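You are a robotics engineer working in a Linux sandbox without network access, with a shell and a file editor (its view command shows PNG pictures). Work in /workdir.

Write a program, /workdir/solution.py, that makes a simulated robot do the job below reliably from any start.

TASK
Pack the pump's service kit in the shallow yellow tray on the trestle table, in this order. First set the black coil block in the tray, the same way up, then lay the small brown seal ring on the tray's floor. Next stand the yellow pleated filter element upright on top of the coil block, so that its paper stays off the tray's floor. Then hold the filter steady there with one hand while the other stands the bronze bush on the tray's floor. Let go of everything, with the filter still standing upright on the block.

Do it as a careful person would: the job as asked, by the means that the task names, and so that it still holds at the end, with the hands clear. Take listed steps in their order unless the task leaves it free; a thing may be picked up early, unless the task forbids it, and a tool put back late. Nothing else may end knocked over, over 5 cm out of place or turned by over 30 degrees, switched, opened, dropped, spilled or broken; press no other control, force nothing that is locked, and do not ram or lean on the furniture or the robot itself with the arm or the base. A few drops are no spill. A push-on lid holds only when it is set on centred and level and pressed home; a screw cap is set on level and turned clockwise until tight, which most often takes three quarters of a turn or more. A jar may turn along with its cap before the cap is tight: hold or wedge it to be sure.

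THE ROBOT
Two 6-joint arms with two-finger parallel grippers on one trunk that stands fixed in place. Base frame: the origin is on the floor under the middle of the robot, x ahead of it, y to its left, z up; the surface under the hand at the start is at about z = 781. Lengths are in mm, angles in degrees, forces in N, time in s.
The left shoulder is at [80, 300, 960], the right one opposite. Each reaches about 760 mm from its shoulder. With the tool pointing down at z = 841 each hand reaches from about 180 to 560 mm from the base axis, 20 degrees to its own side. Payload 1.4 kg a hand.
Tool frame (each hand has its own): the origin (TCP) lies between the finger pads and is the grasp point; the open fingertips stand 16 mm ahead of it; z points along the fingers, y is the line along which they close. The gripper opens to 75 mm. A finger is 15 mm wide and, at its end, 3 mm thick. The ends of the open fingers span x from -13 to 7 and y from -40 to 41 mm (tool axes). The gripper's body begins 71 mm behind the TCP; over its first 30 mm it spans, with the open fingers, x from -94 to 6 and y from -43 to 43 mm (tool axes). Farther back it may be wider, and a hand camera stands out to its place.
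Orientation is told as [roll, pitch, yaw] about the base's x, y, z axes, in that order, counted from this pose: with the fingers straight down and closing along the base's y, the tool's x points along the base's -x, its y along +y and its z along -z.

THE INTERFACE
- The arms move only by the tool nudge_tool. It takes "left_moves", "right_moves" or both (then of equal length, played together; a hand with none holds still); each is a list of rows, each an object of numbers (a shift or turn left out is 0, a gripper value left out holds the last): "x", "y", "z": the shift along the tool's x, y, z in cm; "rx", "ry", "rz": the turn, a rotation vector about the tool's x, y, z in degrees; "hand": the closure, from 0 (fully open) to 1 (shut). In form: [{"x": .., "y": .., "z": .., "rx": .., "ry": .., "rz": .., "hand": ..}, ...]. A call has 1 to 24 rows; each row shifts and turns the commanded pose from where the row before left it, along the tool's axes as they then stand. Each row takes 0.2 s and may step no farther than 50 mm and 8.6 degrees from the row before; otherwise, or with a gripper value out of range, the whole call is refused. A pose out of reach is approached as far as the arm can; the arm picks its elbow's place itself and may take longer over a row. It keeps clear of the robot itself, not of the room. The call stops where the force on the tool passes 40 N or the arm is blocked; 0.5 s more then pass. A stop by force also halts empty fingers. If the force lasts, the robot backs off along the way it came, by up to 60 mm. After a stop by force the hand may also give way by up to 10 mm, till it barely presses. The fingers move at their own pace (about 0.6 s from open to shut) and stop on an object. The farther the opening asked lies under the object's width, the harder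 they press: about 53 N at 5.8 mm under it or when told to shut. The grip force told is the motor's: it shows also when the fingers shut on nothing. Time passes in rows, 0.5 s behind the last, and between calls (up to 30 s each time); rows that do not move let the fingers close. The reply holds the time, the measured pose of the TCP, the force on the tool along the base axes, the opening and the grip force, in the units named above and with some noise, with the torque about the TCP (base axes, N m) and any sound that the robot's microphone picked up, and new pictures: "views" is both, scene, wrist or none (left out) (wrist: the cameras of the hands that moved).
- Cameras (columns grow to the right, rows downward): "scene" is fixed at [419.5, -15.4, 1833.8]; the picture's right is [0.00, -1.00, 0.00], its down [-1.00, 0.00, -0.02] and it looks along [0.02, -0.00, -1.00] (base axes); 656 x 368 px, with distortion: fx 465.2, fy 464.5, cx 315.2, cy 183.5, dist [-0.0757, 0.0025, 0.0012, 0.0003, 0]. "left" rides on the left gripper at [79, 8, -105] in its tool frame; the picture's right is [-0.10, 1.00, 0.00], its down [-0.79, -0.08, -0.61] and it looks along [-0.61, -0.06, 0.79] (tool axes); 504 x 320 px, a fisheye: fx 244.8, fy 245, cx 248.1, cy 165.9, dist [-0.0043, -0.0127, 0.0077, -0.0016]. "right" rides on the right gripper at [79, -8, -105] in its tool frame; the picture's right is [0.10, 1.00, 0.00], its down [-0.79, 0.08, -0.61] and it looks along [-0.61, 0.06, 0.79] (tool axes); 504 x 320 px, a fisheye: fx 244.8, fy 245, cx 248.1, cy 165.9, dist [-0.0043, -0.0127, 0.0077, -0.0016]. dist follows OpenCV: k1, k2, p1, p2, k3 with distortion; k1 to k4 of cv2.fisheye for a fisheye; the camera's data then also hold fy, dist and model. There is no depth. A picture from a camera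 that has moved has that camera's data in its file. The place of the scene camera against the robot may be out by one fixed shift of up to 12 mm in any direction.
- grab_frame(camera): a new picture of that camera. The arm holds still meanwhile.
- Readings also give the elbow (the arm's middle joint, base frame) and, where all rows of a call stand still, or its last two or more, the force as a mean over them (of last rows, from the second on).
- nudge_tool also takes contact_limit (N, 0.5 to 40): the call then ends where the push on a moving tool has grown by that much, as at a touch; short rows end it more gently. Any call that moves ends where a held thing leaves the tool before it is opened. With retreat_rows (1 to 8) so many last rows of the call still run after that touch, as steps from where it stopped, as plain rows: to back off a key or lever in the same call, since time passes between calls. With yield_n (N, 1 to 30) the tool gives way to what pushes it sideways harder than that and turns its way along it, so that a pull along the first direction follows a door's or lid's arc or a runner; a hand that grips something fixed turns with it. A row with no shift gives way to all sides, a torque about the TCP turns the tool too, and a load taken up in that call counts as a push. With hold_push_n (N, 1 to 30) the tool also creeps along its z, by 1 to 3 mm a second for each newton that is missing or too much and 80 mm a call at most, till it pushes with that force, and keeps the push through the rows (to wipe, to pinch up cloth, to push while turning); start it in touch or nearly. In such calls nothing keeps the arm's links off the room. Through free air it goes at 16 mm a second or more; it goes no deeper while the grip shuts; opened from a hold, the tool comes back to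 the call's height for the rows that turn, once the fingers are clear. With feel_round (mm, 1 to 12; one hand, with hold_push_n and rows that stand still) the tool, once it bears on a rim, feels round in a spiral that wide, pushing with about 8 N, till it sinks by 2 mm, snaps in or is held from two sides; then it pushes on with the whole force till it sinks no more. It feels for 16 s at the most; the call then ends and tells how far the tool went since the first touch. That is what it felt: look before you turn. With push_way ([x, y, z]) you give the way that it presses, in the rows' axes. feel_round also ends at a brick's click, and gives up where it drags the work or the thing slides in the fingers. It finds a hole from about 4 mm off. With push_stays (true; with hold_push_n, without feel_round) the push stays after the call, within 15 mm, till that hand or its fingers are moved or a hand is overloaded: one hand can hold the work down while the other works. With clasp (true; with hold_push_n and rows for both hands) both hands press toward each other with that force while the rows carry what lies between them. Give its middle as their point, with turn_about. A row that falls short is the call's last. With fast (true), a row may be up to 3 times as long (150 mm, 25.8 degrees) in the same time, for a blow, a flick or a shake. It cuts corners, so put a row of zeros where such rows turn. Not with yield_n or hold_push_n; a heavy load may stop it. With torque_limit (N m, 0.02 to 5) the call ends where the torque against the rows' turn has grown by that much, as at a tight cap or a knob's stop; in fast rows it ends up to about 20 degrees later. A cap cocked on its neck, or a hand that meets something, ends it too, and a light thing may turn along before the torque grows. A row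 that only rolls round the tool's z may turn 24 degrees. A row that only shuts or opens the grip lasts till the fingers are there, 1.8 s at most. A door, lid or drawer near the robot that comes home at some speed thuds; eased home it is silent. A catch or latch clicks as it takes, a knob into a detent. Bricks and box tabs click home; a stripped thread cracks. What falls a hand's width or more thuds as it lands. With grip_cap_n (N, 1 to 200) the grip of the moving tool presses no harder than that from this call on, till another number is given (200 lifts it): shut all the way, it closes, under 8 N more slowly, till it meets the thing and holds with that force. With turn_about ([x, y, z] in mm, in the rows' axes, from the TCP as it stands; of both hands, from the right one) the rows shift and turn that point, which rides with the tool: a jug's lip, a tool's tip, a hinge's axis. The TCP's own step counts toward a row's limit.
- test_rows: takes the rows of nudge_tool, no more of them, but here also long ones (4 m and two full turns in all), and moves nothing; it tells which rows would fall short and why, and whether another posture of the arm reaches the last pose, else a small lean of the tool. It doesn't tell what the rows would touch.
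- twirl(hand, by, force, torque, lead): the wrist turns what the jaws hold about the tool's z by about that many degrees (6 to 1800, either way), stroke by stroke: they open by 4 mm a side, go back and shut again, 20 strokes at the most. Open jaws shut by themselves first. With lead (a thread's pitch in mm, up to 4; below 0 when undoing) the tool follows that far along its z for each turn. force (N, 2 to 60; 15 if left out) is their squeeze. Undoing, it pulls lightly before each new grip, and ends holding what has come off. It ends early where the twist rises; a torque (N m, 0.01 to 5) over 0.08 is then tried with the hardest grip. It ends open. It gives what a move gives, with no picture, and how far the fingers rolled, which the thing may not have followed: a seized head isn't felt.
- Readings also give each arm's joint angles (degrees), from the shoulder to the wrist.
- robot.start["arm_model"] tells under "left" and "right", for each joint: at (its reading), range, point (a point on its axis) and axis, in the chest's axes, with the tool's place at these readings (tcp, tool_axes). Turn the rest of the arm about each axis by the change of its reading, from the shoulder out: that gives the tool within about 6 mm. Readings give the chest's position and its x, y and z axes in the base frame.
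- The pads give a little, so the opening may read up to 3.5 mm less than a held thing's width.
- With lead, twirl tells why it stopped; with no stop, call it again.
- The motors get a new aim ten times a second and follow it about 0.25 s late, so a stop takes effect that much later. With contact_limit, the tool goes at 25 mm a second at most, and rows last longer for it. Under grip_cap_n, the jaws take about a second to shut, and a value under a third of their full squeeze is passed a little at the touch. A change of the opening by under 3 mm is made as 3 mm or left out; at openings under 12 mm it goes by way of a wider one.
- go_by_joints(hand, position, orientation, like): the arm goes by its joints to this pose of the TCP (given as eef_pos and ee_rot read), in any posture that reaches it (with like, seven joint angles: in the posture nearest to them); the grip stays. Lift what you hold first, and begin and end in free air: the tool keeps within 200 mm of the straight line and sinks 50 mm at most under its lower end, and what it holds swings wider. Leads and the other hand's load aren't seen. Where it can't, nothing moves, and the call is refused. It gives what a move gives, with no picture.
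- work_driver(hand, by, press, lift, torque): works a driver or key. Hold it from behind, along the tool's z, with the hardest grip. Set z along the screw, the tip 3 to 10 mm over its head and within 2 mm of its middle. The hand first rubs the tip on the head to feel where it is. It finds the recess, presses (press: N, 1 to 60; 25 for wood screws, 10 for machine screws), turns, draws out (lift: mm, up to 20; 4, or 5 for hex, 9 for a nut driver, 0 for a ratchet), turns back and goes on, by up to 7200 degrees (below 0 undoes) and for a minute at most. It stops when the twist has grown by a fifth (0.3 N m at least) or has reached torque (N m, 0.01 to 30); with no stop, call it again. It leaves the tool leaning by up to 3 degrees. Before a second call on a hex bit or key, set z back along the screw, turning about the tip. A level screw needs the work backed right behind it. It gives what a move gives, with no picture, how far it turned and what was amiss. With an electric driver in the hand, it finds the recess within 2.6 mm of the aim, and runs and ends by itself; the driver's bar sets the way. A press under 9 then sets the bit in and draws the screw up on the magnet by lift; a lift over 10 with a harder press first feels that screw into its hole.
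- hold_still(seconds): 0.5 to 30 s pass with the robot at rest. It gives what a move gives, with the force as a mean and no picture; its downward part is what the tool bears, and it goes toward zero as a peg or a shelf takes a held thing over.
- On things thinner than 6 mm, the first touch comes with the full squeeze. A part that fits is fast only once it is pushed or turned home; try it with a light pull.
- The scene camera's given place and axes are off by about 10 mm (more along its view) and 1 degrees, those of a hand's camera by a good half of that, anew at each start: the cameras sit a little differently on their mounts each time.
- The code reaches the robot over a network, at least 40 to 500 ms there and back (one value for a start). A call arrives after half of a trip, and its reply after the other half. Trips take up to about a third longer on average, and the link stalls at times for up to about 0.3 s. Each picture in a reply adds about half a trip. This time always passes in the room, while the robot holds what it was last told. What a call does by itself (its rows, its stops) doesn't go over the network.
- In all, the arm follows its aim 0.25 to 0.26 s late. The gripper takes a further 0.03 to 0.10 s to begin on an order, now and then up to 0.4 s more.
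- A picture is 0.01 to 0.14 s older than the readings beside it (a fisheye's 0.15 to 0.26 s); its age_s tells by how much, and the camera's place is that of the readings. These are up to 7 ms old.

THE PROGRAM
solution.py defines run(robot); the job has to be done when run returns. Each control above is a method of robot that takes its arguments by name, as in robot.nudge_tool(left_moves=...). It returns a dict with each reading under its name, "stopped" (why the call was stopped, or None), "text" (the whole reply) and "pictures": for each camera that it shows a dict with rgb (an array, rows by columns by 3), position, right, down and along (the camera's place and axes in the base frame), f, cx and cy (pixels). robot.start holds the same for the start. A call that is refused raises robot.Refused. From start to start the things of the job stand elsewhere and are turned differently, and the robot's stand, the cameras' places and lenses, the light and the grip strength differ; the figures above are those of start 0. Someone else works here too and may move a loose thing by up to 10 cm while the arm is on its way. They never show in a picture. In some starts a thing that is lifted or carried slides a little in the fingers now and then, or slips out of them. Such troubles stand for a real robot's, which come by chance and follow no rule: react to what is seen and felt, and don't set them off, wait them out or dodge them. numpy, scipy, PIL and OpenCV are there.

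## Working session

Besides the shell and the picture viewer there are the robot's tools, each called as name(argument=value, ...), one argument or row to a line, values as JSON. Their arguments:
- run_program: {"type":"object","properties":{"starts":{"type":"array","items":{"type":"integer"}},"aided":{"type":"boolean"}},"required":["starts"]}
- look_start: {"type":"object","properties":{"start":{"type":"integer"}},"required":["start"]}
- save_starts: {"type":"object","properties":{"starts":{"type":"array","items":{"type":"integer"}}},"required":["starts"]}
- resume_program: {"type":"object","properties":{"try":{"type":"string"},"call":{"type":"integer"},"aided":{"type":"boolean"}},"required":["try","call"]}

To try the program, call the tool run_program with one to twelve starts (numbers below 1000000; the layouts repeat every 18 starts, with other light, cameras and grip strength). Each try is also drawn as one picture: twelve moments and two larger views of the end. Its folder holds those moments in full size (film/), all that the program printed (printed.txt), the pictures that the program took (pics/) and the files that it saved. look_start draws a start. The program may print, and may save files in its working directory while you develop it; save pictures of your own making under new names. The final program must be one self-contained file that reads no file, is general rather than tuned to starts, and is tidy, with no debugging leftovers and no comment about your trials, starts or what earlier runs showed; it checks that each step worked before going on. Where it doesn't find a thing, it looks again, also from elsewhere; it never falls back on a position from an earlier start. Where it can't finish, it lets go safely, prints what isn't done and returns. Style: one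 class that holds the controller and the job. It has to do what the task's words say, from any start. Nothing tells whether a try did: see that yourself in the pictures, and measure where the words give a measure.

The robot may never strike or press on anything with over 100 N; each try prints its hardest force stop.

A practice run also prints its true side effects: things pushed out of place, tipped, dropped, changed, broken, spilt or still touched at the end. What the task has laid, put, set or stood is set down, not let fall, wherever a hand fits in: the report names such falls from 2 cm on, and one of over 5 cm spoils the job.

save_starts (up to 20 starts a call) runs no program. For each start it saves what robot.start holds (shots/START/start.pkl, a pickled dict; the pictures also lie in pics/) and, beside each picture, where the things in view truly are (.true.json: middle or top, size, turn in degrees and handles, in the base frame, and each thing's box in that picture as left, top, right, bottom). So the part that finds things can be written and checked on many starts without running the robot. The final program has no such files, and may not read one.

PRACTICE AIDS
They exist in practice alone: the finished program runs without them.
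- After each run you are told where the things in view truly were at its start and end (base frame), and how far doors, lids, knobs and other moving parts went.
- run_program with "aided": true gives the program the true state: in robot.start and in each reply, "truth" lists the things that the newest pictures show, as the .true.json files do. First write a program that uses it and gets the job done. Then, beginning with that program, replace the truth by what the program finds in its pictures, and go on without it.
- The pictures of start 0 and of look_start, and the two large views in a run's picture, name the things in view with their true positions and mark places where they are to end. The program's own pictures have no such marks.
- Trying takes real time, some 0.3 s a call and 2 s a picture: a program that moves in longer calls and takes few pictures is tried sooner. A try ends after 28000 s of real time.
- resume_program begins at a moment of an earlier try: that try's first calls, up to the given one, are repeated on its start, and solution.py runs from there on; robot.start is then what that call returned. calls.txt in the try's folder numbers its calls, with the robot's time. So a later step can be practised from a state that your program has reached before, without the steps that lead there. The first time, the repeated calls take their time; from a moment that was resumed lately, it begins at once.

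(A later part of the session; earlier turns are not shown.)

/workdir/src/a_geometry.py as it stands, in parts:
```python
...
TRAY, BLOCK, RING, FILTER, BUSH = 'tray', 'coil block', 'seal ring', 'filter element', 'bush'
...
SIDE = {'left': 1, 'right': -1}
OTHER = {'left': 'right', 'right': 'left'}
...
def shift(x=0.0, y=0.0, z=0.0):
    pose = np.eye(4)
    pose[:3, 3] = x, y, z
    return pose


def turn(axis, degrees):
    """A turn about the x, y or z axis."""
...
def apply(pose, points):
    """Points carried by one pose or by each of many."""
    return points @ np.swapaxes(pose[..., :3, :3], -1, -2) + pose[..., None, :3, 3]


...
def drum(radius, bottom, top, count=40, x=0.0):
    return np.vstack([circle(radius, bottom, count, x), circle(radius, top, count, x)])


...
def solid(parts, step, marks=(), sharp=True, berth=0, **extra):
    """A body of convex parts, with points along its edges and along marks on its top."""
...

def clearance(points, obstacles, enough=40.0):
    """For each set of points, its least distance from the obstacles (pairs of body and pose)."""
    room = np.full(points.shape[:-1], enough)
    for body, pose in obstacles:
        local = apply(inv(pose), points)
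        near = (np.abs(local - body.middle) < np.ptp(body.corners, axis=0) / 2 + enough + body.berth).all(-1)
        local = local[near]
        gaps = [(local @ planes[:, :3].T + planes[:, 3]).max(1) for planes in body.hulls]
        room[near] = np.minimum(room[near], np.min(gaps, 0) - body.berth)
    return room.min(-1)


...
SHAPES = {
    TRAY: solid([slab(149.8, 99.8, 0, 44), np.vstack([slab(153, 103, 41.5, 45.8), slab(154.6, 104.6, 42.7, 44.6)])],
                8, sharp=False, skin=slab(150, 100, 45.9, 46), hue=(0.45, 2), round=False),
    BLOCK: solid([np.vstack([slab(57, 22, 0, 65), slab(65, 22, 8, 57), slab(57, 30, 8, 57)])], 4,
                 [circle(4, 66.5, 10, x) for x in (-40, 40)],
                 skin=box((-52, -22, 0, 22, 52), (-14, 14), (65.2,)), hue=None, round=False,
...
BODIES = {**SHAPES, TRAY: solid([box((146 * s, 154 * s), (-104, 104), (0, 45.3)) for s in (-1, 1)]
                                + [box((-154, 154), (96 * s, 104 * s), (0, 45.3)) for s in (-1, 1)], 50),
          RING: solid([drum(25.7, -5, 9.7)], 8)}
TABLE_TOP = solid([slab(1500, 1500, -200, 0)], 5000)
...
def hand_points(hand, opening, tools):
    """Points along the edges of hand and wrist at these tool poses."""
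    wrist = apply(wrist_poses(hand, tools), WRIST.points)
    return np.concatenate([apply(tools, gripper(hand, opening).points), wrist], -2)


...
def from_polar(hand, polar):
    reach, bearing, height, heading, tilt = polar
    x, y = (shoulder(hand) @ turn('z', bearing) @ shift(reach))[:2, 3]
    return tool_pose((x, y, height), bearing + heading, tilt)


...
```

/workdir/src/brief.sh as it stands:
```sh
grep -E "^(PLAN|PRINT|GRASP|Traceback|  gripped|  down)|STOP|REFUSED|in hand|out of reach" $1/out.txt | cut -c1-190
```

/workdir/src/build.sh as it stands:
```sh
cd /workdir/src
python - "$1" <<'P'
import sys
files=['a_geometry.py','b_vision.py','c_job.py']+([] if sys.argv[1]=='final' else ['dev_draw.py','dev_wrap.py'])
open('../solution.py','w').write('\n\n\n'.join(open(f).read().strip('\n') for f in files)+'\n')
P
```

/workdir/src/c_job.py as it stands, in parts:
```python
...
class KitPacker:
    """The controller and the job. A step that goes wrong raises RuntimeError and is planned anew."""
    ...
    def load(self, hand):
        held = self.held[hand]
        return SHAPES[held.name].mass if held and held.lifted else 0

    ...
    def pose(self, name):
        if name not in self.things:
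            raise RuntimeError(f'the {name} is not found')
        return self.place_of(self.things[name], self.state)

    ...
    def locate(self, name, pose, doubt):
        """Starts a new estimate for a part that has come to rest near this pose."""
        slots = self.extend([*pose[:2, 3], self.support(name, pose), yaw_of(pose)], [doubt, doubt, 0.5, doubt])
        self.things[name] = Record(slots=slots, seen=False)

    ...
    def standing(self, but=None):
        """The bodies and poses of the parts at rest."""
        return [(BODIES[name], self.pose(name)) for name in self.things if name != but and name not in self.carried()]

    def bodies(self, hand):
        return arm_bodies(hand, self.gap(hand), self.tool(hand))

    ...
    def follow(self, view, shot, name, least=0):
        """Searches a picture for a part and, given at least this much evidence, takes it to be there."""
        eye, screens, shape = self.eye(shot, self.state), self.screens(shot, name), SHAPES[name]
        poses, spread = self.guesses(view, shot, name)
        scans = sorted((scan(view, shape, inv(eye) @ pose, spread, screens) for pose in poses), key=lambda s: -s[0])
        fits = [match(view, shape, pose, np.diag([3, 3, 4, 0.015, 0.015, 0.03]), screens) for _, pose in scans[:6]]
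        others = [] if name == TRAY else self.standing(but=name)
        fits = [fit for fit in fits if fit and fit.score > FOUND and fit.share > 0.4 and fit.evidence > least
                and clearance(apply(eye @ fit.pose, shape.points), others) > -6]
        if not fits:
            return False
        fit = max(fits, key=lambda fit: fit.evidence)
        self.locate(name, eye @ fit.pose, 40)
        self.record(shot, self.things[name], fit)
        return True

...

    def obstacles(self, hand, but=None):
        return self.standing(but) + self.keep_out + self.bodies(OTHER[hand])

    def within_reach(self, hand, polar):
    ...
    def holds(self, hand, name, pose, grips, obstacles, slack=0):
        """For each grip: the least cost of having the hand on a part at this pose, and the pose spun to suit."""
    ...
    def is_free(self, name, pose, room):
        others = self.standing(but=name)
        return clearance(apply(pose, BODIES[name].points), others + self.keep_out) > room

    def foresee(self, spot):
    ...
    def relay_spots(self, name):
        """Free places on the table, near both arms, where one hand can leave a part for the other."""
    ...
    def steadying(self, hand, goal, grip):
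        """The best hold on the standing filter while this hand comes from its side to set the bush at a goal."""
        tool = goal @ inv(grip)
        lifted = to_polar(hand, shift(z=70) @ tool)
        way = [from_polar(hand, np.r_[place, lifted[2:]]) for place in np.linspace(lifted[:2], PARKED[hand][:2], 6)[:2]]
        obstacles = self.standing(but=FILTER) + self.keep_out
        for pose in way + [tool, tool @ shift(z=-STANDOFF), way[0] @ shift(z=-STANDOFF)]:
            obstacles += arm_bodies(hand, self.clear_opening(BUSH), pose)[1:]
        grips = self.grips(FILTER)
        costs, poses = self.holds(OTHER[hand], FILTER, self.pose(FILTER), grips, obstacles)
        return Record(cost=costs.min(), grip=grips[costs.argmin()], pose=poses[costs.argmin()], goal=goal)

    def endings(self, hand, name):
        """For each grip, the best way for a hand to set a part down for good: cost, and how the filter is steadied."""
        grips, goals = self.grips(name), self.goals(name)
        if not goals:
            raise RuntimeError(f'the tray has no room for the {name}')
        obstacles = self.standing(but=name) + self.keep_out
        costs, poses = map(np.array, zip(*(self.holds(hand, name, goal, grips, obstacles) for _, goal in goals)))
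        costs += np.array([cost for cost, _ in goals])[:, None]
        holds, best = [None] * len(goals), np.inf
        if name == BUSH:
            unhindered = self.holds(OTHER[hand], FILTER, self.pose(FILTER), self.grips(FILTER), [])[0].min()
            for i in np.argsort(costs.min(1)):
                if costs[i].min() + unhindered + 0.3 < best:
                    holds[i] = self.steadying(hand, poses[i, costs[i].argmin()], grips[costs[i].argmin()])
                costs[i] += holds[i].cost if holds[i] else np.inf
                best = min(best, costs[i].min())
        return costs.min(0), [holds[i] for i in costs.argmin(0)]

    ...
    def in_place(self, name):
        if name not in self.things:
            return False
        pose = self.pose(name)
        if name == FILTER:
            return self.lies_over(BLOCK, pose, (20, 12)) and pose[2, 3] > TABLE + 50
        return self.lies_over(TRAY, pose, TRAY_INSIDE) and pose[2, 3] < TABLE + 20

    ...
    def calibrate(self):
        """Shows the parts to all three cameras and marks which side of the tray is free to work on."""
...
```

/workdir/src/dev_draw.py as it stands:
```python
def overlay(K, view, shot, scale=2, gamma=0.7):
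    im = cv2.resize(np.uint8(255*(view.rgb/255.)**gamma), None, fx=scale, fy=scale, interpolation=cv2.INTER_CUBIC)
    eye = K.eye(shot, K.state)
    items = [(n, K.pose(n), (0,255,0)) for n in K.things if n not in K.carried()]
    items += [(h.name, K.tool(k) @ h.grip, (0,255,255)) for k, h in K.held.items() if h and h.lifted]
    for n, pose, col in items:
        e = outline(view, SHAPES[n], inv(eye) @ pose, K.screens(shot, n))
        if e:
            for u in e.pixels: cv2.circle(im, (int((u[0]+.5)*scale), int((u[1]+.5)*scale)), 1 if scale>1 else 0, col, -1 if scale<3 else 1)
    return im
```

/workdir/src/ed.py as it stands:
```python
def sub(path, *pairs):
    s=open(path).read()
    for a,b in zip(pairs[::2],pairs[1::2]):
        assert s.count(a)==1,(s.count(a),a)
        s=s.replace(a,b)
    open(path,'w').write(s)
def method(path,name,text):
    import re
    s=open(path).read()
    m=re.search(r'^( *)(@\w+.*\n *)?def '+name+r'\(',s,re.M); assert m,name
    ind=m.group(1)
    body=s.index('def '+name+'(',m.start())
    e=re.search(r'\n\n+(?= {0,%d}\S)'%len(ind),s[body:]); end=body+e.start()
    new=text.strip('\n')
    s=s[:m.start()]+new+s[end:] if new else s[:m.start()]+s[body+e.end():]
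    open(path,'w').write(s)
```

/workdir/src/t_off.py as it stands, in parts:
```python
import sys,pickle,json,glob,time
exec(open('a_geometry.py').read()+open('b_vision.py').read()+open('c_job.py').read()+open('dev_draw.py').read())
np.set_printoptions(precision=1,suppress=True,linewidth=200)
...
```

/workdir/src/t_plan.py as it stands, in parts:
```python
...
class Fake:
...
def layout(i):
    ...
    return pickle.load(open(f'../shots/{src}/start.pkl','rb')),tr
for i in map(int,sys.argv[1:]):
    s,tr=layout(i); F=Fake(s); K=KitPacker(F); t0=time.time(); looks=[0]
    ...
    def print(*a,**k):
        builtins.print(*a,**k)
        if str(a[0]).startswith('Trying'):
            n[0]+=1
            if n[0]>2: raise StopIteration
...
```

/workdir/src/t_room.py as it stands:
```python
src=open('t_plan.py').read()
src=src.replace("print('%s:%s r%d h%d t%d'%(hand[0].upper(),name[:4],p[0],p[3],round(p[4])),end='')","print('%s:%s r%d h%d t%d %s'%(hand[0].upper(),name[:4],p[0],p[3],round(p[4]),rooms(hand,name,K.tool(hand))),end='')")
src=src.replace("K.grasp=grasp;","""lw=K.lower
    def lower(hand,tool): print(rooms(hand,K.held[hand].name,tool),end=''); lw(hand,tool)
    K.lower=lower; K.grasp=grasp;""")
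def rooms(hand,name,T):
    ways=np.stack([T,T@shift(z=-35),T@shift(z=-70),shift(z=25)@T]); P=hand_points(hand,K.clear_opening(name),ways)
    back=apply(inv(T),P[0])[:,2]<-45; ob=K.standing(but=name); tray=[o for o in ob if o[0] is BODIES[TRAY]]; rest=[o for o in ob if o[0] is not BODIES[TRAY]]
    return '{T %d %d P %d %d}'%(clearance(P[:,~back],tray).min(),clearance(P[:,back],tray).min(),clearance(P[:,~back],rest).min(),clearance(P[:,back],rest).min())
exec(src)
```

```bash
cd /workdir/src; cat > t_b3.py <<'P'
src=open('t_plan.py').read()
exec(src[:src.index('for i in map')])
s,tr=layout(int(sys.argv[1])); F=Fake(s); K=KitPacker(F)
for n in tr: K.locate(n,tr[n],1); K.things[n].seen=True
K.look=lambda *a:set(tr); K.survey=lambda *a:None; K.calibrate()
tray=K.pose(TRAY)
for sx in (60,0,-60):
  for sy in (-38,):
    K.locate(BLOCK,tray@shift(sx,sy,4),1); K.locate(FILTER,K.pose(BLOCK)@shift(z=65),1); K.locate(RING,tray@shift(0,40,4),1)
    for berth in (0,4,7):
        BODIES[BLOCK]=copy(SHAPES[BLOCK]); BODIES[BLOCK].berth=berth; name=BUSH; slack=0; self=K
        grips, obstacles, extra = self.grips(name), self.standing(but=name) + self.keep_out, SHAPES[name].relay_cost
        picks = {hand: self.holds(hand, name, self.pose(name), grips, obstacles, slack)[0] for hand in SIDE}
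        ends = {hand: self.endings(hand, name) for hand in SIDE}
        d=[(float((picks[h]+c).min()),h,int((picks[h]+c).argmin())) for h,(c,_) in ends.items()]; o=[]
        for spot in self.relay_spots(name):
            there = {hand: self.holds(hand, name, spot, grips, obstacles, slack)[0] for hand in SIDE}
            onward = min((there[hand] + costs).min() for hand, (costs, _) in ends.items())
            o += [(float((picks[hand] + there[hand] + onward + extra).min()),hand) for hand in SIDE]
        print(sx,sy,berth,'direct',min(d),'relay',min(o),'best end',{h:round(float(c.min()),2) for h,(c,_) in ends.items()},flush=True)
P
export OMP_NUM_THREADS=1; time python t_b3.py 3
```

```text
60 -38 0 direct (11.452732233650298, 'left', 31) relay (13.63049072752181, 'left') best end {'left': 4.33, 'right': 0.92}
60 -38 4 direct (11.467173348822843, 'left', 31) relay (13.63049072752181, 'left') best end {'left': 4.64, 'right': 0.92}
60 -38 7 direct (11.467173348822843, 'left', 31) relay (13.63049072752181, 'left') best end {'left': 4.64, 'right': 0.92}
0 -38 0 direct (inf, 'left', 0) relay (14.630064993556738, 'left') best end {'left': inf, 'right': 2.03}
0 -38 4 direct (inf, 'left', 0) relay (15.310352856471535, 'left') best end {'left': inf, 'right': 2.71}
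0 -38 7 direct (inf, 'left', 0) relay (15.608646812125606, 'left') best end {'left': inf, 'right': 2.9}
-60 -38 0 direct (11.672121513667422, 'left', 31) relay (14.12469630757047, 'left') best end {'left': 2.07, 'right': 1.52}
-60 -38 4 direct (11.672121513667422, 'left', 31) relay (14.12469630757047, 'left') best end {'left': 2.07, 'right': 1.52}
-60 -38 7 direct (11.672121513667422, 'left', 31) relay (14.12469630757047, 'left') best end {'left': 2.07, 'right': 1.52}
real	1m48.487s
user	1m45.251s
sys	0m3.183s
```

```bash
cd /workdir/src; python - <<'P'
exec(open('a_geometry.py').read())
np.set_printoptions(precision=1,suppress=True)
import json
tr={t['name']:t for t in json.load(open('../shots/3/pics/000_scene.true.json'))['things']}
print(tr['kit tray']['yaw'])
B=shift(443.2,-114.5,785)@turn('z',tr['kit tray']['yaw'])
for dz in (0,-3,5):
  for d in ((0,0),(-5,3)):
    T=shift(*d,dz)@from_polar('left',[671.4,-39.2,814.8,-15.4,57.7])
    for op in (35,52):
        P=hand_points('left',op,T); c=np.array([clearance(p[None],[(BODIES[BLOCK],B)]) for p in P]); i=c.argmin()
        print(dz,d,op,c.min().round(1),apply(inv(T),P[i:i+1]),P[i])
P
grep -n "down at\|gripped at\|TRUTH moved coil" ../runs/009_start111/out.txt | tail -8; ls ../runs | grep -E "_start(3|21|39|57|111|219|327)$"
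```

```text
179.0
0 (0, 0) 35 -0.4 [[  7.  -50.  -76.3]] [500.  -97.7 849.6]
0 (0, 0) 52 -0.4 [[  7.  -50.  -76.3]] [500.  -97.7 849.6]
0 (-5, 3) 35 -0.4 [[  7.  -50.  -76.3]] [495.  -94.7 849.6]
0 (-5, 3) 52 -4.2 [[  8. -48. -62.]] [ 503.3 -102.9  841.2]
-3 (0, 0) 35 -2.7 [[  7.  -50.  -76.3]] [500.  -97.7 846.6]
-3 (0, 0) 52 -2.7 [[  7.  -50.  -76.3]] [500.  -97.7 846.6]
-3 (-5, 3) 35 -3.3 [[  7.  -50.  -76.3]] [495.  -94.7 846.6]
-3 (-5, 3) 52 -5.1 [[  8. -48. -62.]] [ 503.3 -102.9  838.2]
5 (0, 0) 35 4.6 [[  7.  -50.  -76.3]] [500.  -97.7 854.6]
5 (0, 0) 52 2.9 [[  8. -48. -62.]] [ 508.3 -105.9  846.2]
5 (-5, 3) 35 3.9 [[  7.  -41.7 -68. ]] [505.9 -95.6 850.2]
5 (-5, 3) 52 -0.6 [[  8. -48. -62.]] [ 503.3 -102.9  846.2]
007_start21
008_start39
009_start111
010_start219
012_start111
012_start219grep: ../runs/009_start111/out.txt: No such file or directory
```

```bash
cd /workdir/src; export PYTHONPATH=$PYTHONPATH:.; python - <<'P'
from ed import *
sub('a_geometry.py',
"""def clearance(points, obstacles, enough=40.0):
    \"\"\"For each set of points, its least distance from the obstacles (pairs of body and pose).\"\"\"""",
"""def clearance(points, obstacles, berths=True, enough=40.0):
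    \"\"\"For each set of points, its least distance from the obstacles (pairs of body and pose) less their berths.\"\"\"""",
"""np.min(gaps, 0) - body.berth)""",
"""np.min(gaps, 0) - berths * body.berth)""",
"""          RING: solid([drum(25.7, -5, 9.7)], 8)}""",
"""          BLOCK: solid([SHAPES[BLOCK].corners], 4, berth=5), RING: solid([drum(25.7, -5, 9.7)], 8)}""")
sub('c_job.py',"shape.points), others) > -6]","shape.points), others, berths=False) > -6]")
P
grep -n "clearance(" *.py | grep -v "^t_"; cp /tmp/a.txt /tmp/a_old.txt; cp /tmp/b.txt /tmp/b_old.txt
export OMP_NUM_THREADS=1; time (python t_room.py 0 2 4 6 8 10 12 14 16 > /tmp/a.txt 2>&1 & python t_room.py 1 3 5 7 9 11 13 15 17 > /tmp/b.txt 2>&1; wait); cat /tmp/a.txt /tmp/b.txt | sed 's/{T 40 40 P 40 40}//g'
```

```text
a_geometry.py:158:def clearance(points, obstacles, berths=True, enough=40.0):
c_job.py:275:                and clearance(apply(eye @ fit.pose, shape.points), others, berths=False) > -6]
c_job.py:400:        return clearance(points, self.obstacles(hand) + [(TABLE_TOP, shift(z=TABLE))])
c_job.py:490:            room[possible] = np.minimum(room[possible], clearance(points, obstacles).min(-1))
c_job.py:499:        return clearance(apply(pose, BODIES[name].points), others + self.keep_out) > room
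0 R:coil r499 h36 t30 {T 40 28 P 40 40}{T 11 32 P 40 40} > r553 h1 [  5. -38.] | L:seal r421 h0 t10  > r468 h0 RELAY | R:seal r546 h0 t30 {T 1 12 P 6 0} > r579 h0 [30. 55.] | R:filt r645 h0 t50  > r549 h0 [  0. -38.] | R:filt r549 h29 t38 L:bush r575 h0 t55 {T 9 16 P 40 40} > r681 h0 [-87.  38.] |  > r549 h29 [ -0. -38.] | The kit is packed.
[24s] 2 R:coil r444 h38 t10 {T 14 40 P 40 40} > r419 h-1 [ 63. -38.] | L:seal r461 h45 t10 {T 40 40 P 34 24} > r429 h0 RELAY | R:seal r443 h0 t10 {T 40 40 P 40 36}{T 18 31 P 23 23} > r396 h75 [30. 40.] | R:filt r576 h0 t38  > r417 h0 [ 61. -38.] | R:filt r417 h30 t20 L:bush r634 h0 t44 {T 21 16 P 35 40} > r611 h0 [-59.  13.] |  > r417 h30 [ 60. -38.] | The kit is packed.
[57s] 4 R:coil r534 h-21 t20 {T 14 37 P 40 40} > r387 h-12 [-56. -37.] | L:seal r385 h0 t30 {T 17 16 P 24 33} > r509 h-30 [-60.  40.] | L:filt r624 h0 t44 {T 33 40 P 40 40} > r581 h0 [-60. -39.] | R:filt r383 h0 t38 L:bush r623 h0 t44 {T 24 21 P 24 34} > r605 h-30 [61. 13.] |  > r383 h0 [-60. -38.] | The kit is packed.
[61s] 6 R:coil r496 h-34 t20 {T 21 33 P 40 40}{T 13 37 P 40 40} > r348 h-4 [-56. -38.] | L:seal r360 h0 t30 {T 19 18 P 27 35} > r556 h-30 [-30.  40.] | L:filt r716 h14 t67 {T 40 40 P 40 38} > r617 h0 [-59. -39.] | R:filt r345 h14 t38 L:bush r528 h0 t44 {T 22 20 P 21 29} > r629 h-15 [61. 13.] |  > r345 h14 [-60. -38.] | The kit is packed.
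[60s] 8 R:coil r514 h40 t20 {T 13 37 P 40 40} > r496 h-11 [ 64. -37.] | L:seal r385 h0 t20 {T 26 35 P 40 40} > r516 h-30 RELAY | R:seal r494 h15 t10 {T 30 26 P 40 40}{T 17 31 P 20 19} > r457 h60 [-0. 40.] | R:filt r719 h-30 t82 {T 40 18 P 40 40} > r489 h-30 [ 61. -38.] | R:filt r492 h29 t30 L:bush r661 h0 t50 {T 19 15 P 25 40} > r627 h30 [-59. -16.] |  > r492 h29 [ 60. -38.] | The kit is packed.
[60s] 10 R:coil r536 h-51 t30 {T 40 36 P 40 40}{T 11 33 P 40 40} > r368 h-24 [-55. -36.] | R:seal r486 h0 t10 {T 17 31 P 21 20} > r401 h60 [-60.  40.] | L:filt r653 h0 t50 {T 36 40 P 40 40} > r557 h0 [-59. -38.] | R:filt r363 h0 t38 L:bush r579 h0 t38 {T 27 21 P 19 28} > r597 h-30 [62. 14.] |  > r363 h0 [-59. -38.] | The kit is packed.
[84s] 12 R:coil r529 h-31 t20 {T 14 37 P 40 40} > r532 h-34 [ 63. -36.] | L:seal r460 h0 t10 {T 40 34 P 40 40} > r401 h0 RELAY | R:seal r527 h0 t20 {T 37 32 P 40 40}{T 29 34 P 14 13} > r530 h45 [-0. 40.] | L:filt r683 h0 t60 {T 40 40 P 40 36}{T 29 40 P 40 40} > r470 h-30 RELAY | R:filt r552 h0 t30  > r530 h0 [ 62. -37.] | R:filt r529 h44 t44 L:bush r567 h0 t30 {T 22 21 P 40 40} > r575 h15 [-87.  15.] |  > r529 h44 [ 60. -38.] | The kit is packed.
[48s] 14 R:coil r474 h-72 t20 {T 14 37 P 40 40} > r465 h-10 [ 64. -37.] | L:seal r289 h-45 t30 {T 15 12 P 33 39} > r570 h-30 [-0. 40.] | L:filt r634 h0 t60  > r673 h0 [ 61. -39.] | L:bush r635 h-15 t44 {T 8 28 P 40 40}R:filt r462 h29 t30 {T 19 16 P 30 40} > r537 h-45 [-95.  14.] |  > r462 h29 [ 60. -38.] | The kit is packed.
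[55s] 16 R:coil r490 h-12 t10 {T 14 40 P 40 40} > r283 h-24 [-57. -37.] | L:seal r418 h15 t10 {T 40 40 P 35 24}{T 22 21 P 20 17} > r461 h-30 [-60.  55.] | L:filt r461 h0 t38 {T 40 40 P 38 40} > r544 h0 [-59. -39.] | R:filt r281 h29 t44 L:bush r526 h0 t30 {T 32 24 P 23 23} > r564 h-15 [60. 14.] |  > r281 h29 [-60. -38.] | The kit is packed.
[66s] 1 R:coil r541 h-61 t38 {T 11 28 P 40 40} > r573 h5 [ 66. -39.] | R:seal r486 h0 t30 {T 5 12 P 9 17} > r533 h-60 [30. 40.] | R:filt r648 h0 t50 {T 32 23 P 40 40} > r568 h0 [ 61. -38.] | R:filt r568 h44 t50 L:bush r573 h0 t38 {T 12 14 P 40 40} > r616 h-15 [-87.  38.] |  > r568 h44 [ 60. -38.] | The kit is packed.
[41s] 3 L:coil r419 h-17 t38 {T 11 26 P 40 40} > r565 h45 [-57.  34.] | L:seal r549 h0 t30  > r438 h0 RELAY | R:seal r526 h0 t20 {T 40 30 P 40 30}{T 23 34 P 22 11} > r457 h-90 [ -0. -40.] | L:filt r559 h0 t38  > r562 h0 [-58.  36.] | R:filt r429 h14 t38 L:bush r695 h0 t55 {T 9 16 P 21 16} > r676 h-15 [107.  39.] |  > r429 h14 [-60.  38.] | The kit is packed.
[55s] 5 R:coil r532 h32 t30 {T 40 27 P 40 40}{T 11 32 P 40 40} > r548 h-12 [ 65. -37.] | R:seal r620 h0 t38 {T 13 14 P 33 40} > r421 h-30 [-60. -40.] | R:filt r705 h0 t67  > r544 h-15 [ 61. -38.] | R:filt r544 h44 t44 L:bush r429 h0 t30 {T 15 19 P 30 40} > r556 h45 [-94.  40.] |  > r544 h44 [ 60. -38.] | The kit is packed.
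[38s] 7 R:coil r489 h-36 t20 {T 13 37 P 40 40} > r513 h-11 [ 64. -37.] | L:seal r427 h0 t44 {T 16 12 P 29 40} > r621 h30 [-60. -40.] | R:filt r528 h15 t30 {T 28 40 P 40 40} > r510 h0 [ 61. -38.] | R:filt r510 h44 t38 L:bush r658 h0 t50 {T 22 18 P 17 40} > r562 h-45 [-87.  14.] |  > r510 h44 [ 60. -38.] | The kit is packed.
[57s] 9 L:coil r507 h-15 t38 {T 11 26 P 40 40} > r561 h50 [-58.  34.] | R:seal r563 h0 t30 {T 10 17 P 25 17} > r546 h45 [95. 55.] | L:filt r701 h0 t67 {T 38 40 P 40 40} > r558 h0 [-60.  37.] | R:bush r571 h-45 t38 {T 7 10 P 33 40}L:filt r557 h-29 t55 {T 11 7 P 36 31} > r523 h0 [ 96. -40.] |  > r557 h-29 [-60.  38.] | The kit is packed.
[61s] 11 R:coil r560 h31 t30 {T 40 28 P 40 40}{T 11 33 P 40 40} > r480 h-19 [-55. -36.] | R:seal r586 h0 t44 {T 23 16 P 9 6} > r627 h-30 [88. 15.] | L:filt r593 h0 t55  > r638 h0 [-60. -39.] | R:filt r476 h59 t50 L:bush r527 h0 t44 {T 12 10 P 28 21} > r584 h-45 [-59.  40.] |  > r476 h59 [-60. -38.] | The kit is packed.
[41s] 13 R:coil r499 h-46 t20 {T 29 33 P 40 40}{T 14 37 P 40 40} > r526 h-7 [ 64. -38.] | L:seal r467 h0 t38 {T 10 7 P 40 40} > r596 h-30 [-0. 40.] | L:filt r676 h14 t67 {T 32 40 P 40 40} > r701 h0 [ 61. -39.] | R:filt r523 h44 t38 L:bush r497 h0 t30 {T 20 19 P 28 40} > r546 h-45 [-88.  39.] |  > r523 h44 [ 60. -38.] | The kit is packed.
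[52s] 15 R:coil r513 h-12 t20 {T 14 37 P 40 40} > r444 h-2 [ 64. -38.] | L:seal r453 h0 t20 {T 35 35 P 40 40} > r516 h0 RELAY | R:seal r494 h0 t10 {T 38 32 P 40 40}{T 19 31 P 24 24} > r392 h75 [-0. 40.] | R:filt r660 h-14 t55  > r442 h0 [ 61. -38.] | R:filt r441 h29 t30 L:bush r563 h0 t30 {T 12 18 P 35 40} > r554 h-30 [-95.  39.] |  > r441 h29 [ 60. -38.] | The kit is packed.
[50s] 17 R:coil r473 h85 t20 {T 13 37 P 40 40} > r513 h-6 [ 64. -38.] | L:seal r342 h0 t10 {T 40 40 P 40 36} > r401 h0 RELAY | R:seal r527 h0 t20 {T 29 34 P 15 12} > r494 h75 [30. 40.] | R:filt r618 h0 t44  > r510 h0 [ 61. -38.] | R:filt r509 h44 t50 L:bush r647 h0 t44 {T 22 19 P 35 40} > r634 h-15 [-59.  13.] |  > r509 h44 [ 60. -38.] | The kit is packed.
[40s] 
real	8m38.007s
user	15m16.624s
sys	0m27.212s
```

```bash
cd /workdir/src; export PYTHONPATH=$PYTHONPATH:.; python - <<'P'
from ed import *
sub('a_geometry.py',
"""def clearance(points, obstacles, berths=True, enough=40.0):
    \"\"\"For each set of points, its least distance from the obstacles (pairs of body and pose) less their berths.\"\"\"""",
"""def clearance(points, obstacles, enough=40.0):
    \"\"\"For each set of points, its least distance from the obstacles (pairs of body and pose).\"\"\"""",
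"""np.min(gaps, 0) - berths * body.berth)""",
"""np.min(gaps, 0) - body.berth)""",
"""          BLOCK: solid([SHAPES[BLOCK].corners], 4, berth=5), RING: solid([drum(25.7, -5, 9.7)], 8)}""",
"""          RING: solid([drum(25.7, -5, 9.7)], 8)}
LOADED_BLOCK = solid([SHAPES[BLOCK].corners], 50, berth=5)""")
sub('c_job.py',"shape.points), others, berths=False) > -6]","shape.points), others) > -6]",
"""    def obstacles(self, hand, but=None):
        return self.standing(but) + self.keep_out + self.bodies(OTHER[hand])
""",
"""    def surroundings(self, but=None):
        \"\"\"What an arm keeps clear of, besides the other one; the block gets a berth once it bears the filter.\"\"\"
        loaded = [(LOADED_BLOCK, self.pose(BLOCK))] if self.in_place(FILTER) and but != BLOCK else []
        return self.standing(but) + self.keep_out + loaded

    def obstacles(self, hand, but=None):
        return self.surroundings(but) + self.bodies(OTHER[hand])
""",
"""        others = self.standing(but=name)
        return clearance(apply(pose, BODIES[name].points), others + self.keep_out) > room
""",
"""        return clearance(apply(pose, BODIES[name].points), self.surroundings(but=name)) > room
""",
"obstacles = self.standing(but=FILTER) + self.keep_out","obstacles = self.surroundings(but=FILTER)",
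"        obstacles = self.standing(but=name) + self.keep_out\n","        obstacles = self.surroundings(but=name)\n",
"self.grips(name), self.standing(but=name) + self.keep_out, SHAPES","self.grips(name), self.surroundings(but=name), SHAPES")
P
grep -n "keep_out" c_job.py
export OMP_NUM_THREADS=1; time (python t_room.py 0 2 4 6 8 10 12 14 16 > /tmp/a.txt 2>&1 & python t_room.py 1 3 5 7 9 11 13 15 17 > /tmp/b.txt 2>&1; wait); f(){ cat $1 $2 | sed 's/{T 40 40 P 40 40}//g; s/^\[[0-9]*s\] //'; }; diff <(f /tmp/a_old.txt /tmp/b_old.txt) <(f /tmp/a.txt /tmp/b.txt)
```

```text
32:        self.keep_out = [(solid([box((-150, 170), (-400, 400), (600, 965))], 500), np.eye(4))]
386:        return self.standing(but) + self.keep_out + loaded
745:        self.keep_out.append((solid([box((-260, 260), (130 * outward, 420 * outward), (0, 120))], 500), tray))
11c11
< 3 L:coil r419 h-17 t38 {T 11 26 P 40 40} > r565 h45 [-57.  34.] | L:seal r549 h0 t30  > r438 h0 RELAY | R:seal r526 h0 t20 {T 40 30 P 40 30}{T 23 34 P 27 16} > r457 h-90 [ -0. -40.] | L:filt r559 h0 t38  > r562 h0 [-58.  36.] | R:filt r429 h14 t50 L:bush r695 h0 t55 {T 19 12 P 15 10} > r678 h-15 [90. 14.] |  > r429 h14 [-59.  38.] | The kit is packed.
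---
> 3 L:coil r419 h-17 t38 {T 11 26 P 40 40} > r565 h45 [-57.  34.] | L:seal r549 h0 t30  > r438 h0 RELAY | R:seal r526 h0 t20 {T 40 30 P 40 30}{T 23 34 P 27 16} > r457 h-90 [ -0. -40.] | L:filt r559 h0 t38  > r562 h0 [-58.  36.] | R:filt r429 h14 t38 L:bush r695 h0 t55 {T 9 16 P 26 21} > r676 h-15 [107.  39.] |  > r429 h14 [-60.  38.] | The kit is packed.
real	8m51.940s
user	15m36.549s
sys	0m25.805s
```

```bash
cd /workdir/src; export OMP_NUM_THREADS=1; time (python t_fuzz.py 3 12 21 33 > /tmp/a.txt 2>&1 & python t_fuzz.py 14 0 39 45 > /tmp/b.txt 2>&1; wait); cut -c1-420 /tmp/a.txt /tmp/b.txt; bash build.sh
```

```text
3 OK   ['coil block is not in fingers.', 'blocked.', 'filter element is not in fingers.', 'bush is not in fingers.', 'blocked.', 'bush is not in fingers.'] (-5.9, 'right', 'coil block', ['set_down', 'lower', 'relax']) [96s]
12 OK   ['coil block is not in fingers.', 'seal ring is not in fingers.', 'seal ring is not in fingers.', 'seal ring is not in fingers.', 'filter element is not in fingers.', 'blocked.'] (-0.2, 'right', 'filter element', ['let_go']) [67s]
moved coil block [493. 161.] 21 OK   ['blocked.', 'blocked.', 'filter element is not in fingers.', 'blocked.'] (-4.0, 'right', 'tray', ['let_go', 'move']) [56s]
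moved bush [570. 164.] 33 OK   ['seal ring is not in fingers.', 'seal ring is not in fingers.', 'seal ring is not in fingers.', 'bush is not in fingers.', 'bush is not in fingers.'] (-0.0, 'right', 'filter element', ['clear_hand', 'let_go']) [79s]
14 OK   ['coil block is not in fingers.', 'blocked.', 'blocked.', 'blocked.', 'seal ring is not in fingers.', 'seal ring is not in fingers.', 'blocked.'] (0.0, 'right', 'filter element', ['let_go']) [93s]
0 OK   ['coil block is not in fingers.', 'blocked.', 'blocked.'] (-1.1, 'left', 'tray', ['let_go', 'move']) [33s]
moved bush [723. 193.] 39 OK   ['seal ring is not in fingers.', 'seal ring is not in fingers.', 'bush is not in fingers.', 'bush is not in fingers.', 'blocked.', 'blocked.'] (-6.1, 'right', 'coil block', ['set_down', 'lower', 'relax']) [109s]
moved bush [471. -29.] 45 OK   ['coil block is not in fingers.', 'coil block is not in fingers.', 'blocked.', 'blocked.', 'blocked.', 'bush is not in fingers.', 'blocked.'] (-0.1, 'right', 'filter element', ['let_go']) [136s]
real	6m12.080s
user	10m48.961s
sys	0m16.694s
```

run_program(
  starts=[111,219,102,312,21,39],
  aided=true,
)

```text
start 111: the program ran to its end; ended at 1646 s after 560 calls; force stops 0; side effects: g bush tipped; picture: runs/013_start111/film.png
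truly, at the start (base frame, mm): coil block middle [424.0, 92.0, 813.0], turned -47.0 degrees; kit tray middle [504.0, -148.0, 803.0], turned 179.0 degrees; small shaft seal middle [615.0, 296.0, 786.0], turned 94.0 degrees; filter element middle [577.0, 87.0, 841.0], turned 165.0 degrees; large bronze bush middle [762.0, 222.0, 798.0], turned 13.0 degrees; gear pump middle [542.0, -379.0, 837.0], turned -80.0 degrees; yellow rag middle [603.0, -567.0, 792.0], its own corners [[521.0, -515.0, 784.0], [520.0, -527.0, 789.0], [507.0, -537.0, 791.0], [525.0, -513.0, 801.0]], 28% lying open
truly, at the end (base frame, mm): coil block middle [446.0, -111.0, 817.0], turned -1.0 degrees; kit tray middle [504.0, -148.0, 803.0], turned 179.0 degrees; small shaft seal middle [503.0, -187.0, 790.0], turned -44.0 degrees; filter element middle [448.0, -113.0, 910.0], turned 141.0 degrees; large bronze bush middle [440.0, 98.0, 800.0], turned -40.0 degrees; gear pump middle [542.0, -379.0, 837.0], turned -80.0 degrees; yellow rag middle [603.0, -567.0, 792.0], its own corners [[521.0, -515.0, 784.0], [520.0, -527.0, 789.0], [507.0, -537.0, 791.0], [525.0, -513.0, 801.0]], 28% lying open
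Trying again: the coil block is not in the fingers.
Trying again: the bush is not in the fingers.
Trying again: the bush is not in the fingers.
Trying again: the bush is not where it was.
Trying again: the bush is not where it was.
Trying again: the bush is not where it was.
Trying again: the bush is not where it was.
Trying again: the bush is not where it was.
Trying again: the bush is not where it was.
Trying again: the bush is not where it was.
Traceback (most recent call last):
  File "solution.py", line 1404, in run
    try: Dev(tap).run()
         ~~~~~~~~~~~~^^
  File "solution.py", line 1293, in run
    self.clear_hands()
    ~~~~~~~~~~~~~~~~^^
  File "solution.py", line 1272, in clear_hands
    self.clear_hand(hand)
    ~~~~~~~~~~~~~~~^^^^^^
  File "solution.py", line 1266, in clear_hand
    self.park(hand, slack)
    ~~~~~~~~~^^^^^^^^^^^^^
  File "solution.py", line 996, in park
    self.travel(hand, goal, slack)
    ~~~~~~~~~~~^^^^^^^^^^^^^^^^^^^
  File "solution.py", line 991, in travel
    self.cross(hand, down)
    ~~~~~~~~~~^^^^^^^^^^^^
  File "solution.py", line 976, in cross
    self.move(hand, leg[1:], pace=35)
    ~~~~~~~~~^^^^^^^^^^^^^^^^^^^^^^^^
  File "solution.py", line 1397, in move
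    super().move(hand,path,*a,**k); T=s.tool(hand); say('         miss',T[:3,3]-path[-1][:3,3],np.degrees(between(path[-1],T)[3:]))
    ~~~~~~~~~~~~^^^^^^^^^^^^^^^^^^
  File "solution.py", line 907, in move
    self.steer(hand, aims, pace)
    ~~~~~~~~~~^^^^^^^^^^^^^^^^^^
  File "solution.py", line 882, in steer
    self.nudge(hand, rows + [{}, {}])
    ~~~~~~~~~~^^^^^^^^^^^^^^^^^^^^^^^
  File "solution.py", line 855, in nudge
    self.reading.update(self.robot.nudge_tool(**{hand + '_moves': rows[first:first + 24]}, **options))
                        ~~~~~~~~~~~~~~~~~~~~~^^^^^^^^^^^^^^^^^^^^^^^^^^^^^^^^^^^^^^^^^^^^^^^^^^^^^^^^
  File "solution.py", line 1356, in call
    if s.n>560: raise ValueError('dev cap on calls')
                ^^^^^^^^^^^^^^^^^^^^^^^^^^^^^^^^^^^^
ValueError: dev cap on calls

start 219: the program ran to its end; ended at 559 s after 222 calls; force stops 0; side effects: none; picture: runs/013_start219/film.png
truly, at the start (base frame, mm): coil block middle [424.0, 92.0, 813.0], turned -47.0 degrees; kit tray middle [504.0, -148.0, 803.0], turned 179.0 degrees; small shaft seal middle [615.0, 296.0, 786.0], turned 94.0 degrees; filter element middle [577.0, 87.0, 841.0], turned 165.0 degrees; large bronze bush middle [762.0, 222.0, 798.0], turned 13.0 degrees; gear pump middle [542.0, -379.0, 837.0], turned -80.0 degrees; yellow rag middle [603.0, -567.0, 792.0], its own corners [[521.0, -515.0, 784.0], [520.0, -527.0, 789.0], [507.0, -537.0, 791.0], [525.0, -513.0, 801.0]], 28% lying open
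truly, at the end (base frame, mm): coil block middle [445.0, -111.0, 817.0], turned -1.0 degrees; kit tray middle [504.0, -148.0, 803.0], turned 179.0 degrees; small shaft seal middle [502.0, -188.0, 790.0], turned -43.0 degrees; filter element middle [450.0, -117.0, 910.0], turned 141.0 degrees; large bronze bush middle [612.0, -112.0, 802.0], turned -18.0 degrees; gear pump middle [542.0, -379.0, 837.0], turned -80.0 degrees; yellow rag middle [603.0, -567.0, 792.0], its own corners [[521.0, -515.0, 784.0], [520.0, -527.0, 789.0], [507.0, -537.0, 791.0], [525.0, -513.0, 801.0]], 28% lying open
The kit is packed.

start 102: the program ran to its end; ended at 566 s after 245 calls; force stops 0; side effects: none; picture: runs/013_start102/film.png
truly, at the start (base frame, mm): coil block middle [375.0, 126.0, 813.0], turned -158.0 degrees; kit tray middle [545.0, -157.0, 803.0], turned -25.0 degrees; small shaft seal middle [508.0, 184.0, 786.0], turned 156.0 degrees; filter element middle [705.0, 75.0, 841.0], turned 166.0 degrees; large bronze bush middle [575.0, 54.0, 798.0], turned -78.0 degrees; gear pump middle [492.0, -429.0, 837.0], turned -80.0 degrees; yellow rag middle [553.0, -617.0, 792.0], its own corners [[471.0, -565.0, 784.0], [470.0, -577.0, 789.0], [457.0, -587.0, 791.0], [475.0, -563.0, 801.0]], 28% lying open
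truly, at the end (base frame, mm): coil block middle [585.0, -216.0, 817.0], turned 155.0 degrees; kit tray middle [545.0, -157.0, 803.0], turned -25.0 degrees; small shaft seal middle [562.0, -120.0, 790.0], turned 157.0 degrees; filter element middle [584.0, -216.0, 910.0], turned 109.0 degrees; large bronze bush middle [465.0, -104.0, 802.0], turned -82.0 degrees; gear pump middle [492.0, -429.0, 837.0], turned -80.0 degrees; yellow rag middle [553.0, -617.0, 792.0], its own corners [[471.0, -565.0, 784.0], [470.0, -577.0, 789.0], [457.0, -587.0, 791.0], [475.0, -563.0, 801.0]], 28% lying open
The kit is packed.

start 312: the program ran to its end; ended at 496 s after 215 calls; force stops 0; side effects: none; picture: runs/013_start312/film.png
truly, at the start (base frame, mm): coil block middle [454.0, 3.0, 813.0], turned -177.0 degrees; kit tray middle [449.0, -171.0, 803.0], turned -171.0 degrees; small shaft seal middle [422.0, 249.0, 786.0], turned -11.0 degrees; filter element middle [723.0, 29.0, 841.0], turned -84.0 degrees; large bronze bush middle [565.0, 130.0, 798.0], turned 9.0 degrees; gear pump middle [492.0, -429.0, 837.0], turned -80.0 degrees; yellow rag middle [553.0, -617.0, 792.0], its own corners [[471.0, -565.0, 784.0], [470.0, -577.0, 789.0], [457.0, -587.0, 791.0], [475.0, -563.0, 801.0]], 28% lying open
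truly, at the end (base frame, mm): coil block middle [397.0, -218.0, 817.0], turned -171.0 degrees; kit tray middle [449.0, -171.0, 803.0], turned -171.0 degrees; small shaft seal middle [384.0, -140.0, 790.0], turned -93.0 degrees; filter element middle [396.0, -217.0, 910.0], turned -172.0 degrees; large bronze bush middle [505.0, -150.0, 802.0], turned -46.0 degrees; gear pump middle [492.0, -429.0, 837.0], turned -80.0 degrees; yellow rag middle [553.0, -617.0, 792.0], its own corners [[471.0, -565.0, 784.0], [470.0, -577.0, 789.0], [457.0, -587.0, 791.0], [475.0, -563.0, 801.0]], 28% lying open; hardener pail middle [500.0, 810.0, 924.0], turned -60.0 degrees
Trying again: the filter element is not in the fingers.
Trying again: the filter element has moved.
The kit is packed.

start 21: the program ran to its end; ended at 595 s after 263 calls; force stops 0; side effects: none; picture: runs/013_start21/film.png
truly, at the start (base frame, mm): coil block middle [424.0, 92.0, 813.0], turned -47.0 degrees; kit tray middle [504.0, -148.0, 803.0], turned 179.0 degrees; small shaft seal middle [615.0, 296.0, 786.0], turned 94.0 degrees; filter element middle [577.0, 87.0, 841.0], turned 165.0 degrees; large bronze bush middle [762.0, 222.0, 798.0], turned 13.0 degrees; gear pump middle [542.0, -379.0, 837.0], turned -80.0 degrees; yellow rag middle [603.0, -567.0, 792.0], its own corners [[521.0, -515.0, 784.0], [520.0, -527.0, 789.0], [507.0, -537.0, 791.0], [525.0, -513.0, 801.0]], 28% lying open
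truly, at the end (base frame, mm): coil block middle [446.0, -110.0, 817.0], turned -1.0 degrees; kit tray middle [504.0, -148.0, 803.0], turned 179.0 degrees; small shaft seal middle [503.0, -187.0, 790.0], turned -30.0 degrees; filter element middle [454.0, -114.0, 910.0], turned 144.0 degrees; large bronze bush middle [611.0, -136.0, 802.0], turned -38.0 degrees; gear pump middle [542.0, -379.0, 837.0], turned -80.0 degrees; yellow rag middle [603.0, -567.0, 792.0], its own corners [[521.0, -515.0, 784.0], [520.0, -527.0, 789.0], [507.0, -537.0, 791.0], [525.0, -513.0, 801.0]], 28% lying open
Trying again: the bush is not in the fingers.
The kit is packed.

start 39: the program ran to its end; ended at 716 s after 287 calls; force stops 0; side effects: none; picture: runs/013_start39/film.png
truly, at the start (base frame, mm): coil block middle [424.0, 92.0, 813.0], turned -47.0 degrees; kit tray middle [504.0, -148.0, 803.0], turned 179.0 degrees; small shaft seal middle [615.0, 296.0, 786.0], turned 94.0 degrees; filter element middle [577.0, 87.0, 841.0], turned 165.0 degrees; large bronze bush middle [762.0, 222.0, 798.0], turned 13.0 degrees; gear pump middle [542.0, -379.0, 837.0], turned -80.0 degrees; yellow rag middle [603.0, -567.0, 792.0], its own corners [[521.0, -515.0, 784.0], [520.0, -527.0, 789.0], [507.0, -537.0, 791.0], [525.0, -513.0, 801.0]], 28% lying open
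truly, at the end (base frame, mm): coil block middle [460.0, -132.0, 817.0], turned -4.0 degrees; kit tray middle [515.0, -175.0, 803.0], turned 177.0 degrees; small shaft seal middle [416.0, -212.0, 790.0], turned 22.0 degrees; filter element middle [459.0, -134.0, 910.0], turned 140.0 degrees; large bronze bush middle [601.0, -196.0, 802.0], turned -31.0 degrees; gear pump middle [542.0, -379.0, 837.0], turned -80.0 degrees; yellow rag middle [603.0, -567.0, 792.0], its own corners [[521.0, -515.0, 784.0], [520.0, -527.0, 789.0], [507.0, -537.0, 791.0], [525.0, -513.0, 801.0]], 28% lying open
Trying again: the coil block is not in the fingers.
The kit is packed.
```

```bash
cd /workdir/runs; bash ../src/brief.sh 013_start111 | grep -A60 "PLAN bush" | head -60; echo ======21;  bash ../src/brief.sh 013_start21 | grep -A40 "PLAN bush"; echo =====39; grep -n -B3 -A6 "TRUTH moved tray" 013_start39/out.txt | cut -c1-200; bash ../src/brief.sh 013_start39 | grep -v "in hand"
```

```text
PLAN bush () left  (10.5s)
GRASP right filter element
  gripped at [429.5  25.6 930.3  14.8  44.3] TCP in part [ 2.3 -0.  80.1]
GRASP left bush
  gripped at [695.4  -6.5 819.3  -0.   55.4] TCP in part [-9.3  0.  38.3]
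      in hand: change [ 0.  -0.1  0.2] [-0.1 -0.   0. ] err[-1.6 -0.7  1.5] TILT 1 tilt 0.6
    #221 t529 l 21 rows [683.1  30.1 921.6] F [-7.5  3.4 -0.1] op 12.6 0.0  STOP stopped in row 12 (left hand): the held thing left the tool; the commanded pose is now the measured one
PRINT Trying again: the bush is not in the fingers.
PLAN bush () left  (11.4s)
GRASP left bush
  gripped at [675.  -20.3 817.9  -0.2  49.7] TCP in part [-7.6 -0.  37.2]
      in hand: change [ 0.1 -0.2  0. ] [0.  0.4 0. ] err[ 0.7 -0.   0.9] TILT 1 tilt 0.5
    #252 t613 l 24 rows [630.6 209.3 992.8] F [-2.2  0.7 -1. ] op 0.0 46.4  STOP stopped in row 9 (left hand): the held thing left the tool; the commanded pose is now the measured one heard:
PRINT Trying again: the bush is not in the fingers.
PLAN bush () left relay (11.8s)
GRASP left bush
  gripped at [583.   -8.5 811.2   0.1  30.7] TCP in part [-0.1 -0.  30.3]
      in hand: change [-2.9  0.   7.3] [ 0.   9.1 -0. ] err[-19.9   1.6   4.7] TILT 93 tilt 9.2
      in hand: change [-3.8 -0.  -9.4] [-0.   4.4 -0. ] err[-20.9   5.5  -8.1] TILT 91 tilt 4.1
      in hand: change [ 1.  -0.4  0.4] [ 0.1 -0.1  0. ] err[-19.    5.4  -8.7] TILT 92 tilt 0.1
      in hand: change [-0.9 -0.  10.7] [-0.   4.4 -0. ] err[-19.5   6.7  -0.5] TILT 92 tilt 4.1
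  down at [433.1 -27.8 804.7   0.2  50.3] part [444.8  96.9 783.2] in tray [  57.7 -246.4    2.1]
PLAN bush () right  (8.5s)
GRASP right bush
PRINT Trying again: the bush is not where it was.
PLAN bush () right  (7.9s)
GRASP right bush
PRINT Trying again: the bush is not where it was.
PLAN bush () right  (7.7s)
GRASP right bush
PRINT Trying again: the bush is not where it was.
PLAN bush () right  (7.4s)
GRASP right bush
PRINT Trying again: the bush is not where it was.
PLAN bush () right  (7.5s)
GRASP right bush
PRINT Trying again: the bush is not where it was.
PLAN bush () right  (12.9s)
GRASP right bush
PRINT Trying again: the bush is not where it was.
PLAN bush () right  (13.4s)
GRASP right bush
PRINT Trying again: the bush is not where it was.
Traceback (most recent call last):
======21
PLAN bush () left  (10.7s)
GRASP right filter element
  gripped at [439.5  24.3 930.9  15.   44.4] TCP in part [ 3.2  0.  80.5]
GRASP left bush
  gripped at [701.6  -6.7 808.2   0.3  53.7] TCP in part [-15.8  -0.1  27.5]
    #191 t439 l 11 rows [765.7 216.3 872.3] F [13.6 -2.2 -0.5] op 6.8 0.0  STOP stopped in row 10 (left hand): the held thing left the tool; the commanded pose is now the measured one
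PRINT Trying again: the bush is not in the fingers.
PLAN bush () left  (10.6s)
GRASP right filter element
  gripped at [435.2  24.5 930.6  14.9  44.2] TCP in part [-0.8 -0.  80.1]
GRASP left bush
  gripped at [699.4  -6.9 810.3   0.3  54.3] TCP in part [-14.2  -0.   29.4]
      in hand: change [0.6 0.1 1.9] [-0.1 -0.9  0. ] err[ 5.4 -3.2  2.5] TILT 1 tilt 1.6
      in hand: change [-0.9 -0.1 -0.9] [-0.1  1.7  0. ] err[ 2.4 -5.5  1.8] TILT 17 tilt 18.5
      in hand: change [-0.8 -0.2 -0.2] [ 0.1  0.4 -0. ] err[ 3.  -5.4 -0.2] TILT 3 tilt 2.0
      in hand: change [-0. -0. -0.] [ 0. -0. -0.] err[ 5.1 -3.1  1.5] TILT 1 tilt 0.3
  down at [694.9 -38.1 813.6 -15.6  56.4] part [ 615.2 -140.2  785.5] in tray [-108.1  -13.2    4.5]
PRINT The kit is packed.
=====39
89-    #43 t132 l 6 rows [426.4  83.8 926.7] F [ -0.   -0.1 -14.8] op 60.1 59.9  
90-         miss [-0.3  0.3  3.9] [-0.4 -0.4  0.3]
91-      TRUTH moved coil block [421.0, 92.0, 907.0] -> [456.0, -4.0, 813.0] tilt 0
92:      TRUTH moved tray [504.0, -148.0, 803.0] -> [515.0, -176.0, 803.0] tilt 0
93-    #44 t135 l 23 rows [ 476.   -51.9 1009. ] F [ 0.3 -0.9  0.9] op 0.0 37.9  STOP stopped in row 10 (left hand): the held thing left the tool; the commanded pose is now the measured one
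94-PRINT Trying again: the coil block is not in the fingers.
95-LET GO left
96-    #45 t137 l 3 rows [ 476.1  -51.8 1009. ] F [ 0.2 -0.   0.1] op 74.9 0.2  
97-    #46 t140 l 10 rows [ 424.4  -29.5 1058.9] F [ 4.5 -3.9  2.1] op 74.9 0.1  
98-         miss [-0.7 -1.3  0.3] [0.  0.1 0.4]
PLAN coil block () left  (36.1s)
GRASP left coil block
  gripped at [422.  -30.2 822.  -16.4  38.7] TCP in part [ 3.3 -0.  41.1]
    #44 t135 l 23 rows [ 476.   -51.9 1009. ] F [ 0.3 -0.9  0.9] op 0.0 37.9  STOP stopped in row 10 (left hand): the held thing left the tool; the commanded pose is now the measured one
PRINT Trying again: the coil block is not in the fingers.
PLAN coil block () right  (33.7s)
GRASP right coil block
  gripped at [490.9  36.6 820.2 -46.9  20.2] TCP in part [ 0.9 -0.  39.1]
  down at [430.3  22.1 825.1 -24.2  21.4] part [ 458.5 -137.9  786.2] in tray [ 56.1 -38.5   5.5]
PLAN seal ring () left relay (2.5s)
GRASP left seal ring
  gripped at [552.2  -0.5 801.4   0.5  20.5] TCP in part [-0.4 -0.  20.6]
  down at [429.  -27.7 800.5   0.3  20.5] part [440.2 100.3 779.9] in tray [  84.4 -275.9   -0.9]
PLAN seal ring () right  (1.1s)
GRASP right seal ring
  gripped at [545.   46.4 797.9  -0.2  30.2] TCP in part [-5.7  0.  17.1]
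  down at [358.4  13.6 801.7 -15.5  30.1] part [ 414.1 -216.3  784.7] in tray [97.5 42.4  3.8]
PLAN filter element () left  (0.2s)
GRASP left filter element
  gripped at [559.3 -22.6 862.2   0.3  44.1] TCP in part [ 0.9  0.  80. ]
  down at [593.1 -47.6 930.7   0.3  44.6] part [ 458.8 -137.4  849.9] in tray [ 56.  -38.5  68.9]
PLAN bush () left relay (8.3s)
GRASP left bush
  gripped at [688.2  -6.3 810.2   0.1  54.3] TCP in part [-15.3  -0.1  29.2]
  down at [495.7 -30.8 809.6   0.3  57.5] part [502.3  36.8 781.7] in tray [  19.9 -214.6    0.6]
PLAN bush () right  (6.0s)
GRASP right bush
  gripped at [553.3  37.6 805.7 -15.2  30. ] TCP in part [-2.7  0.  24.8]
GRASP left filter element
  gripped at [589.5 -47.7 928.2 -15.1  59.8] TCP in part [-2.3  0.  77.9]
  down at [546.8  10.6 810.4  -0.   30.6] part [ 603.2 -197.4  784.5] in tray [-90.9  14.9   3.6]
PRINT The kit is packed.
```

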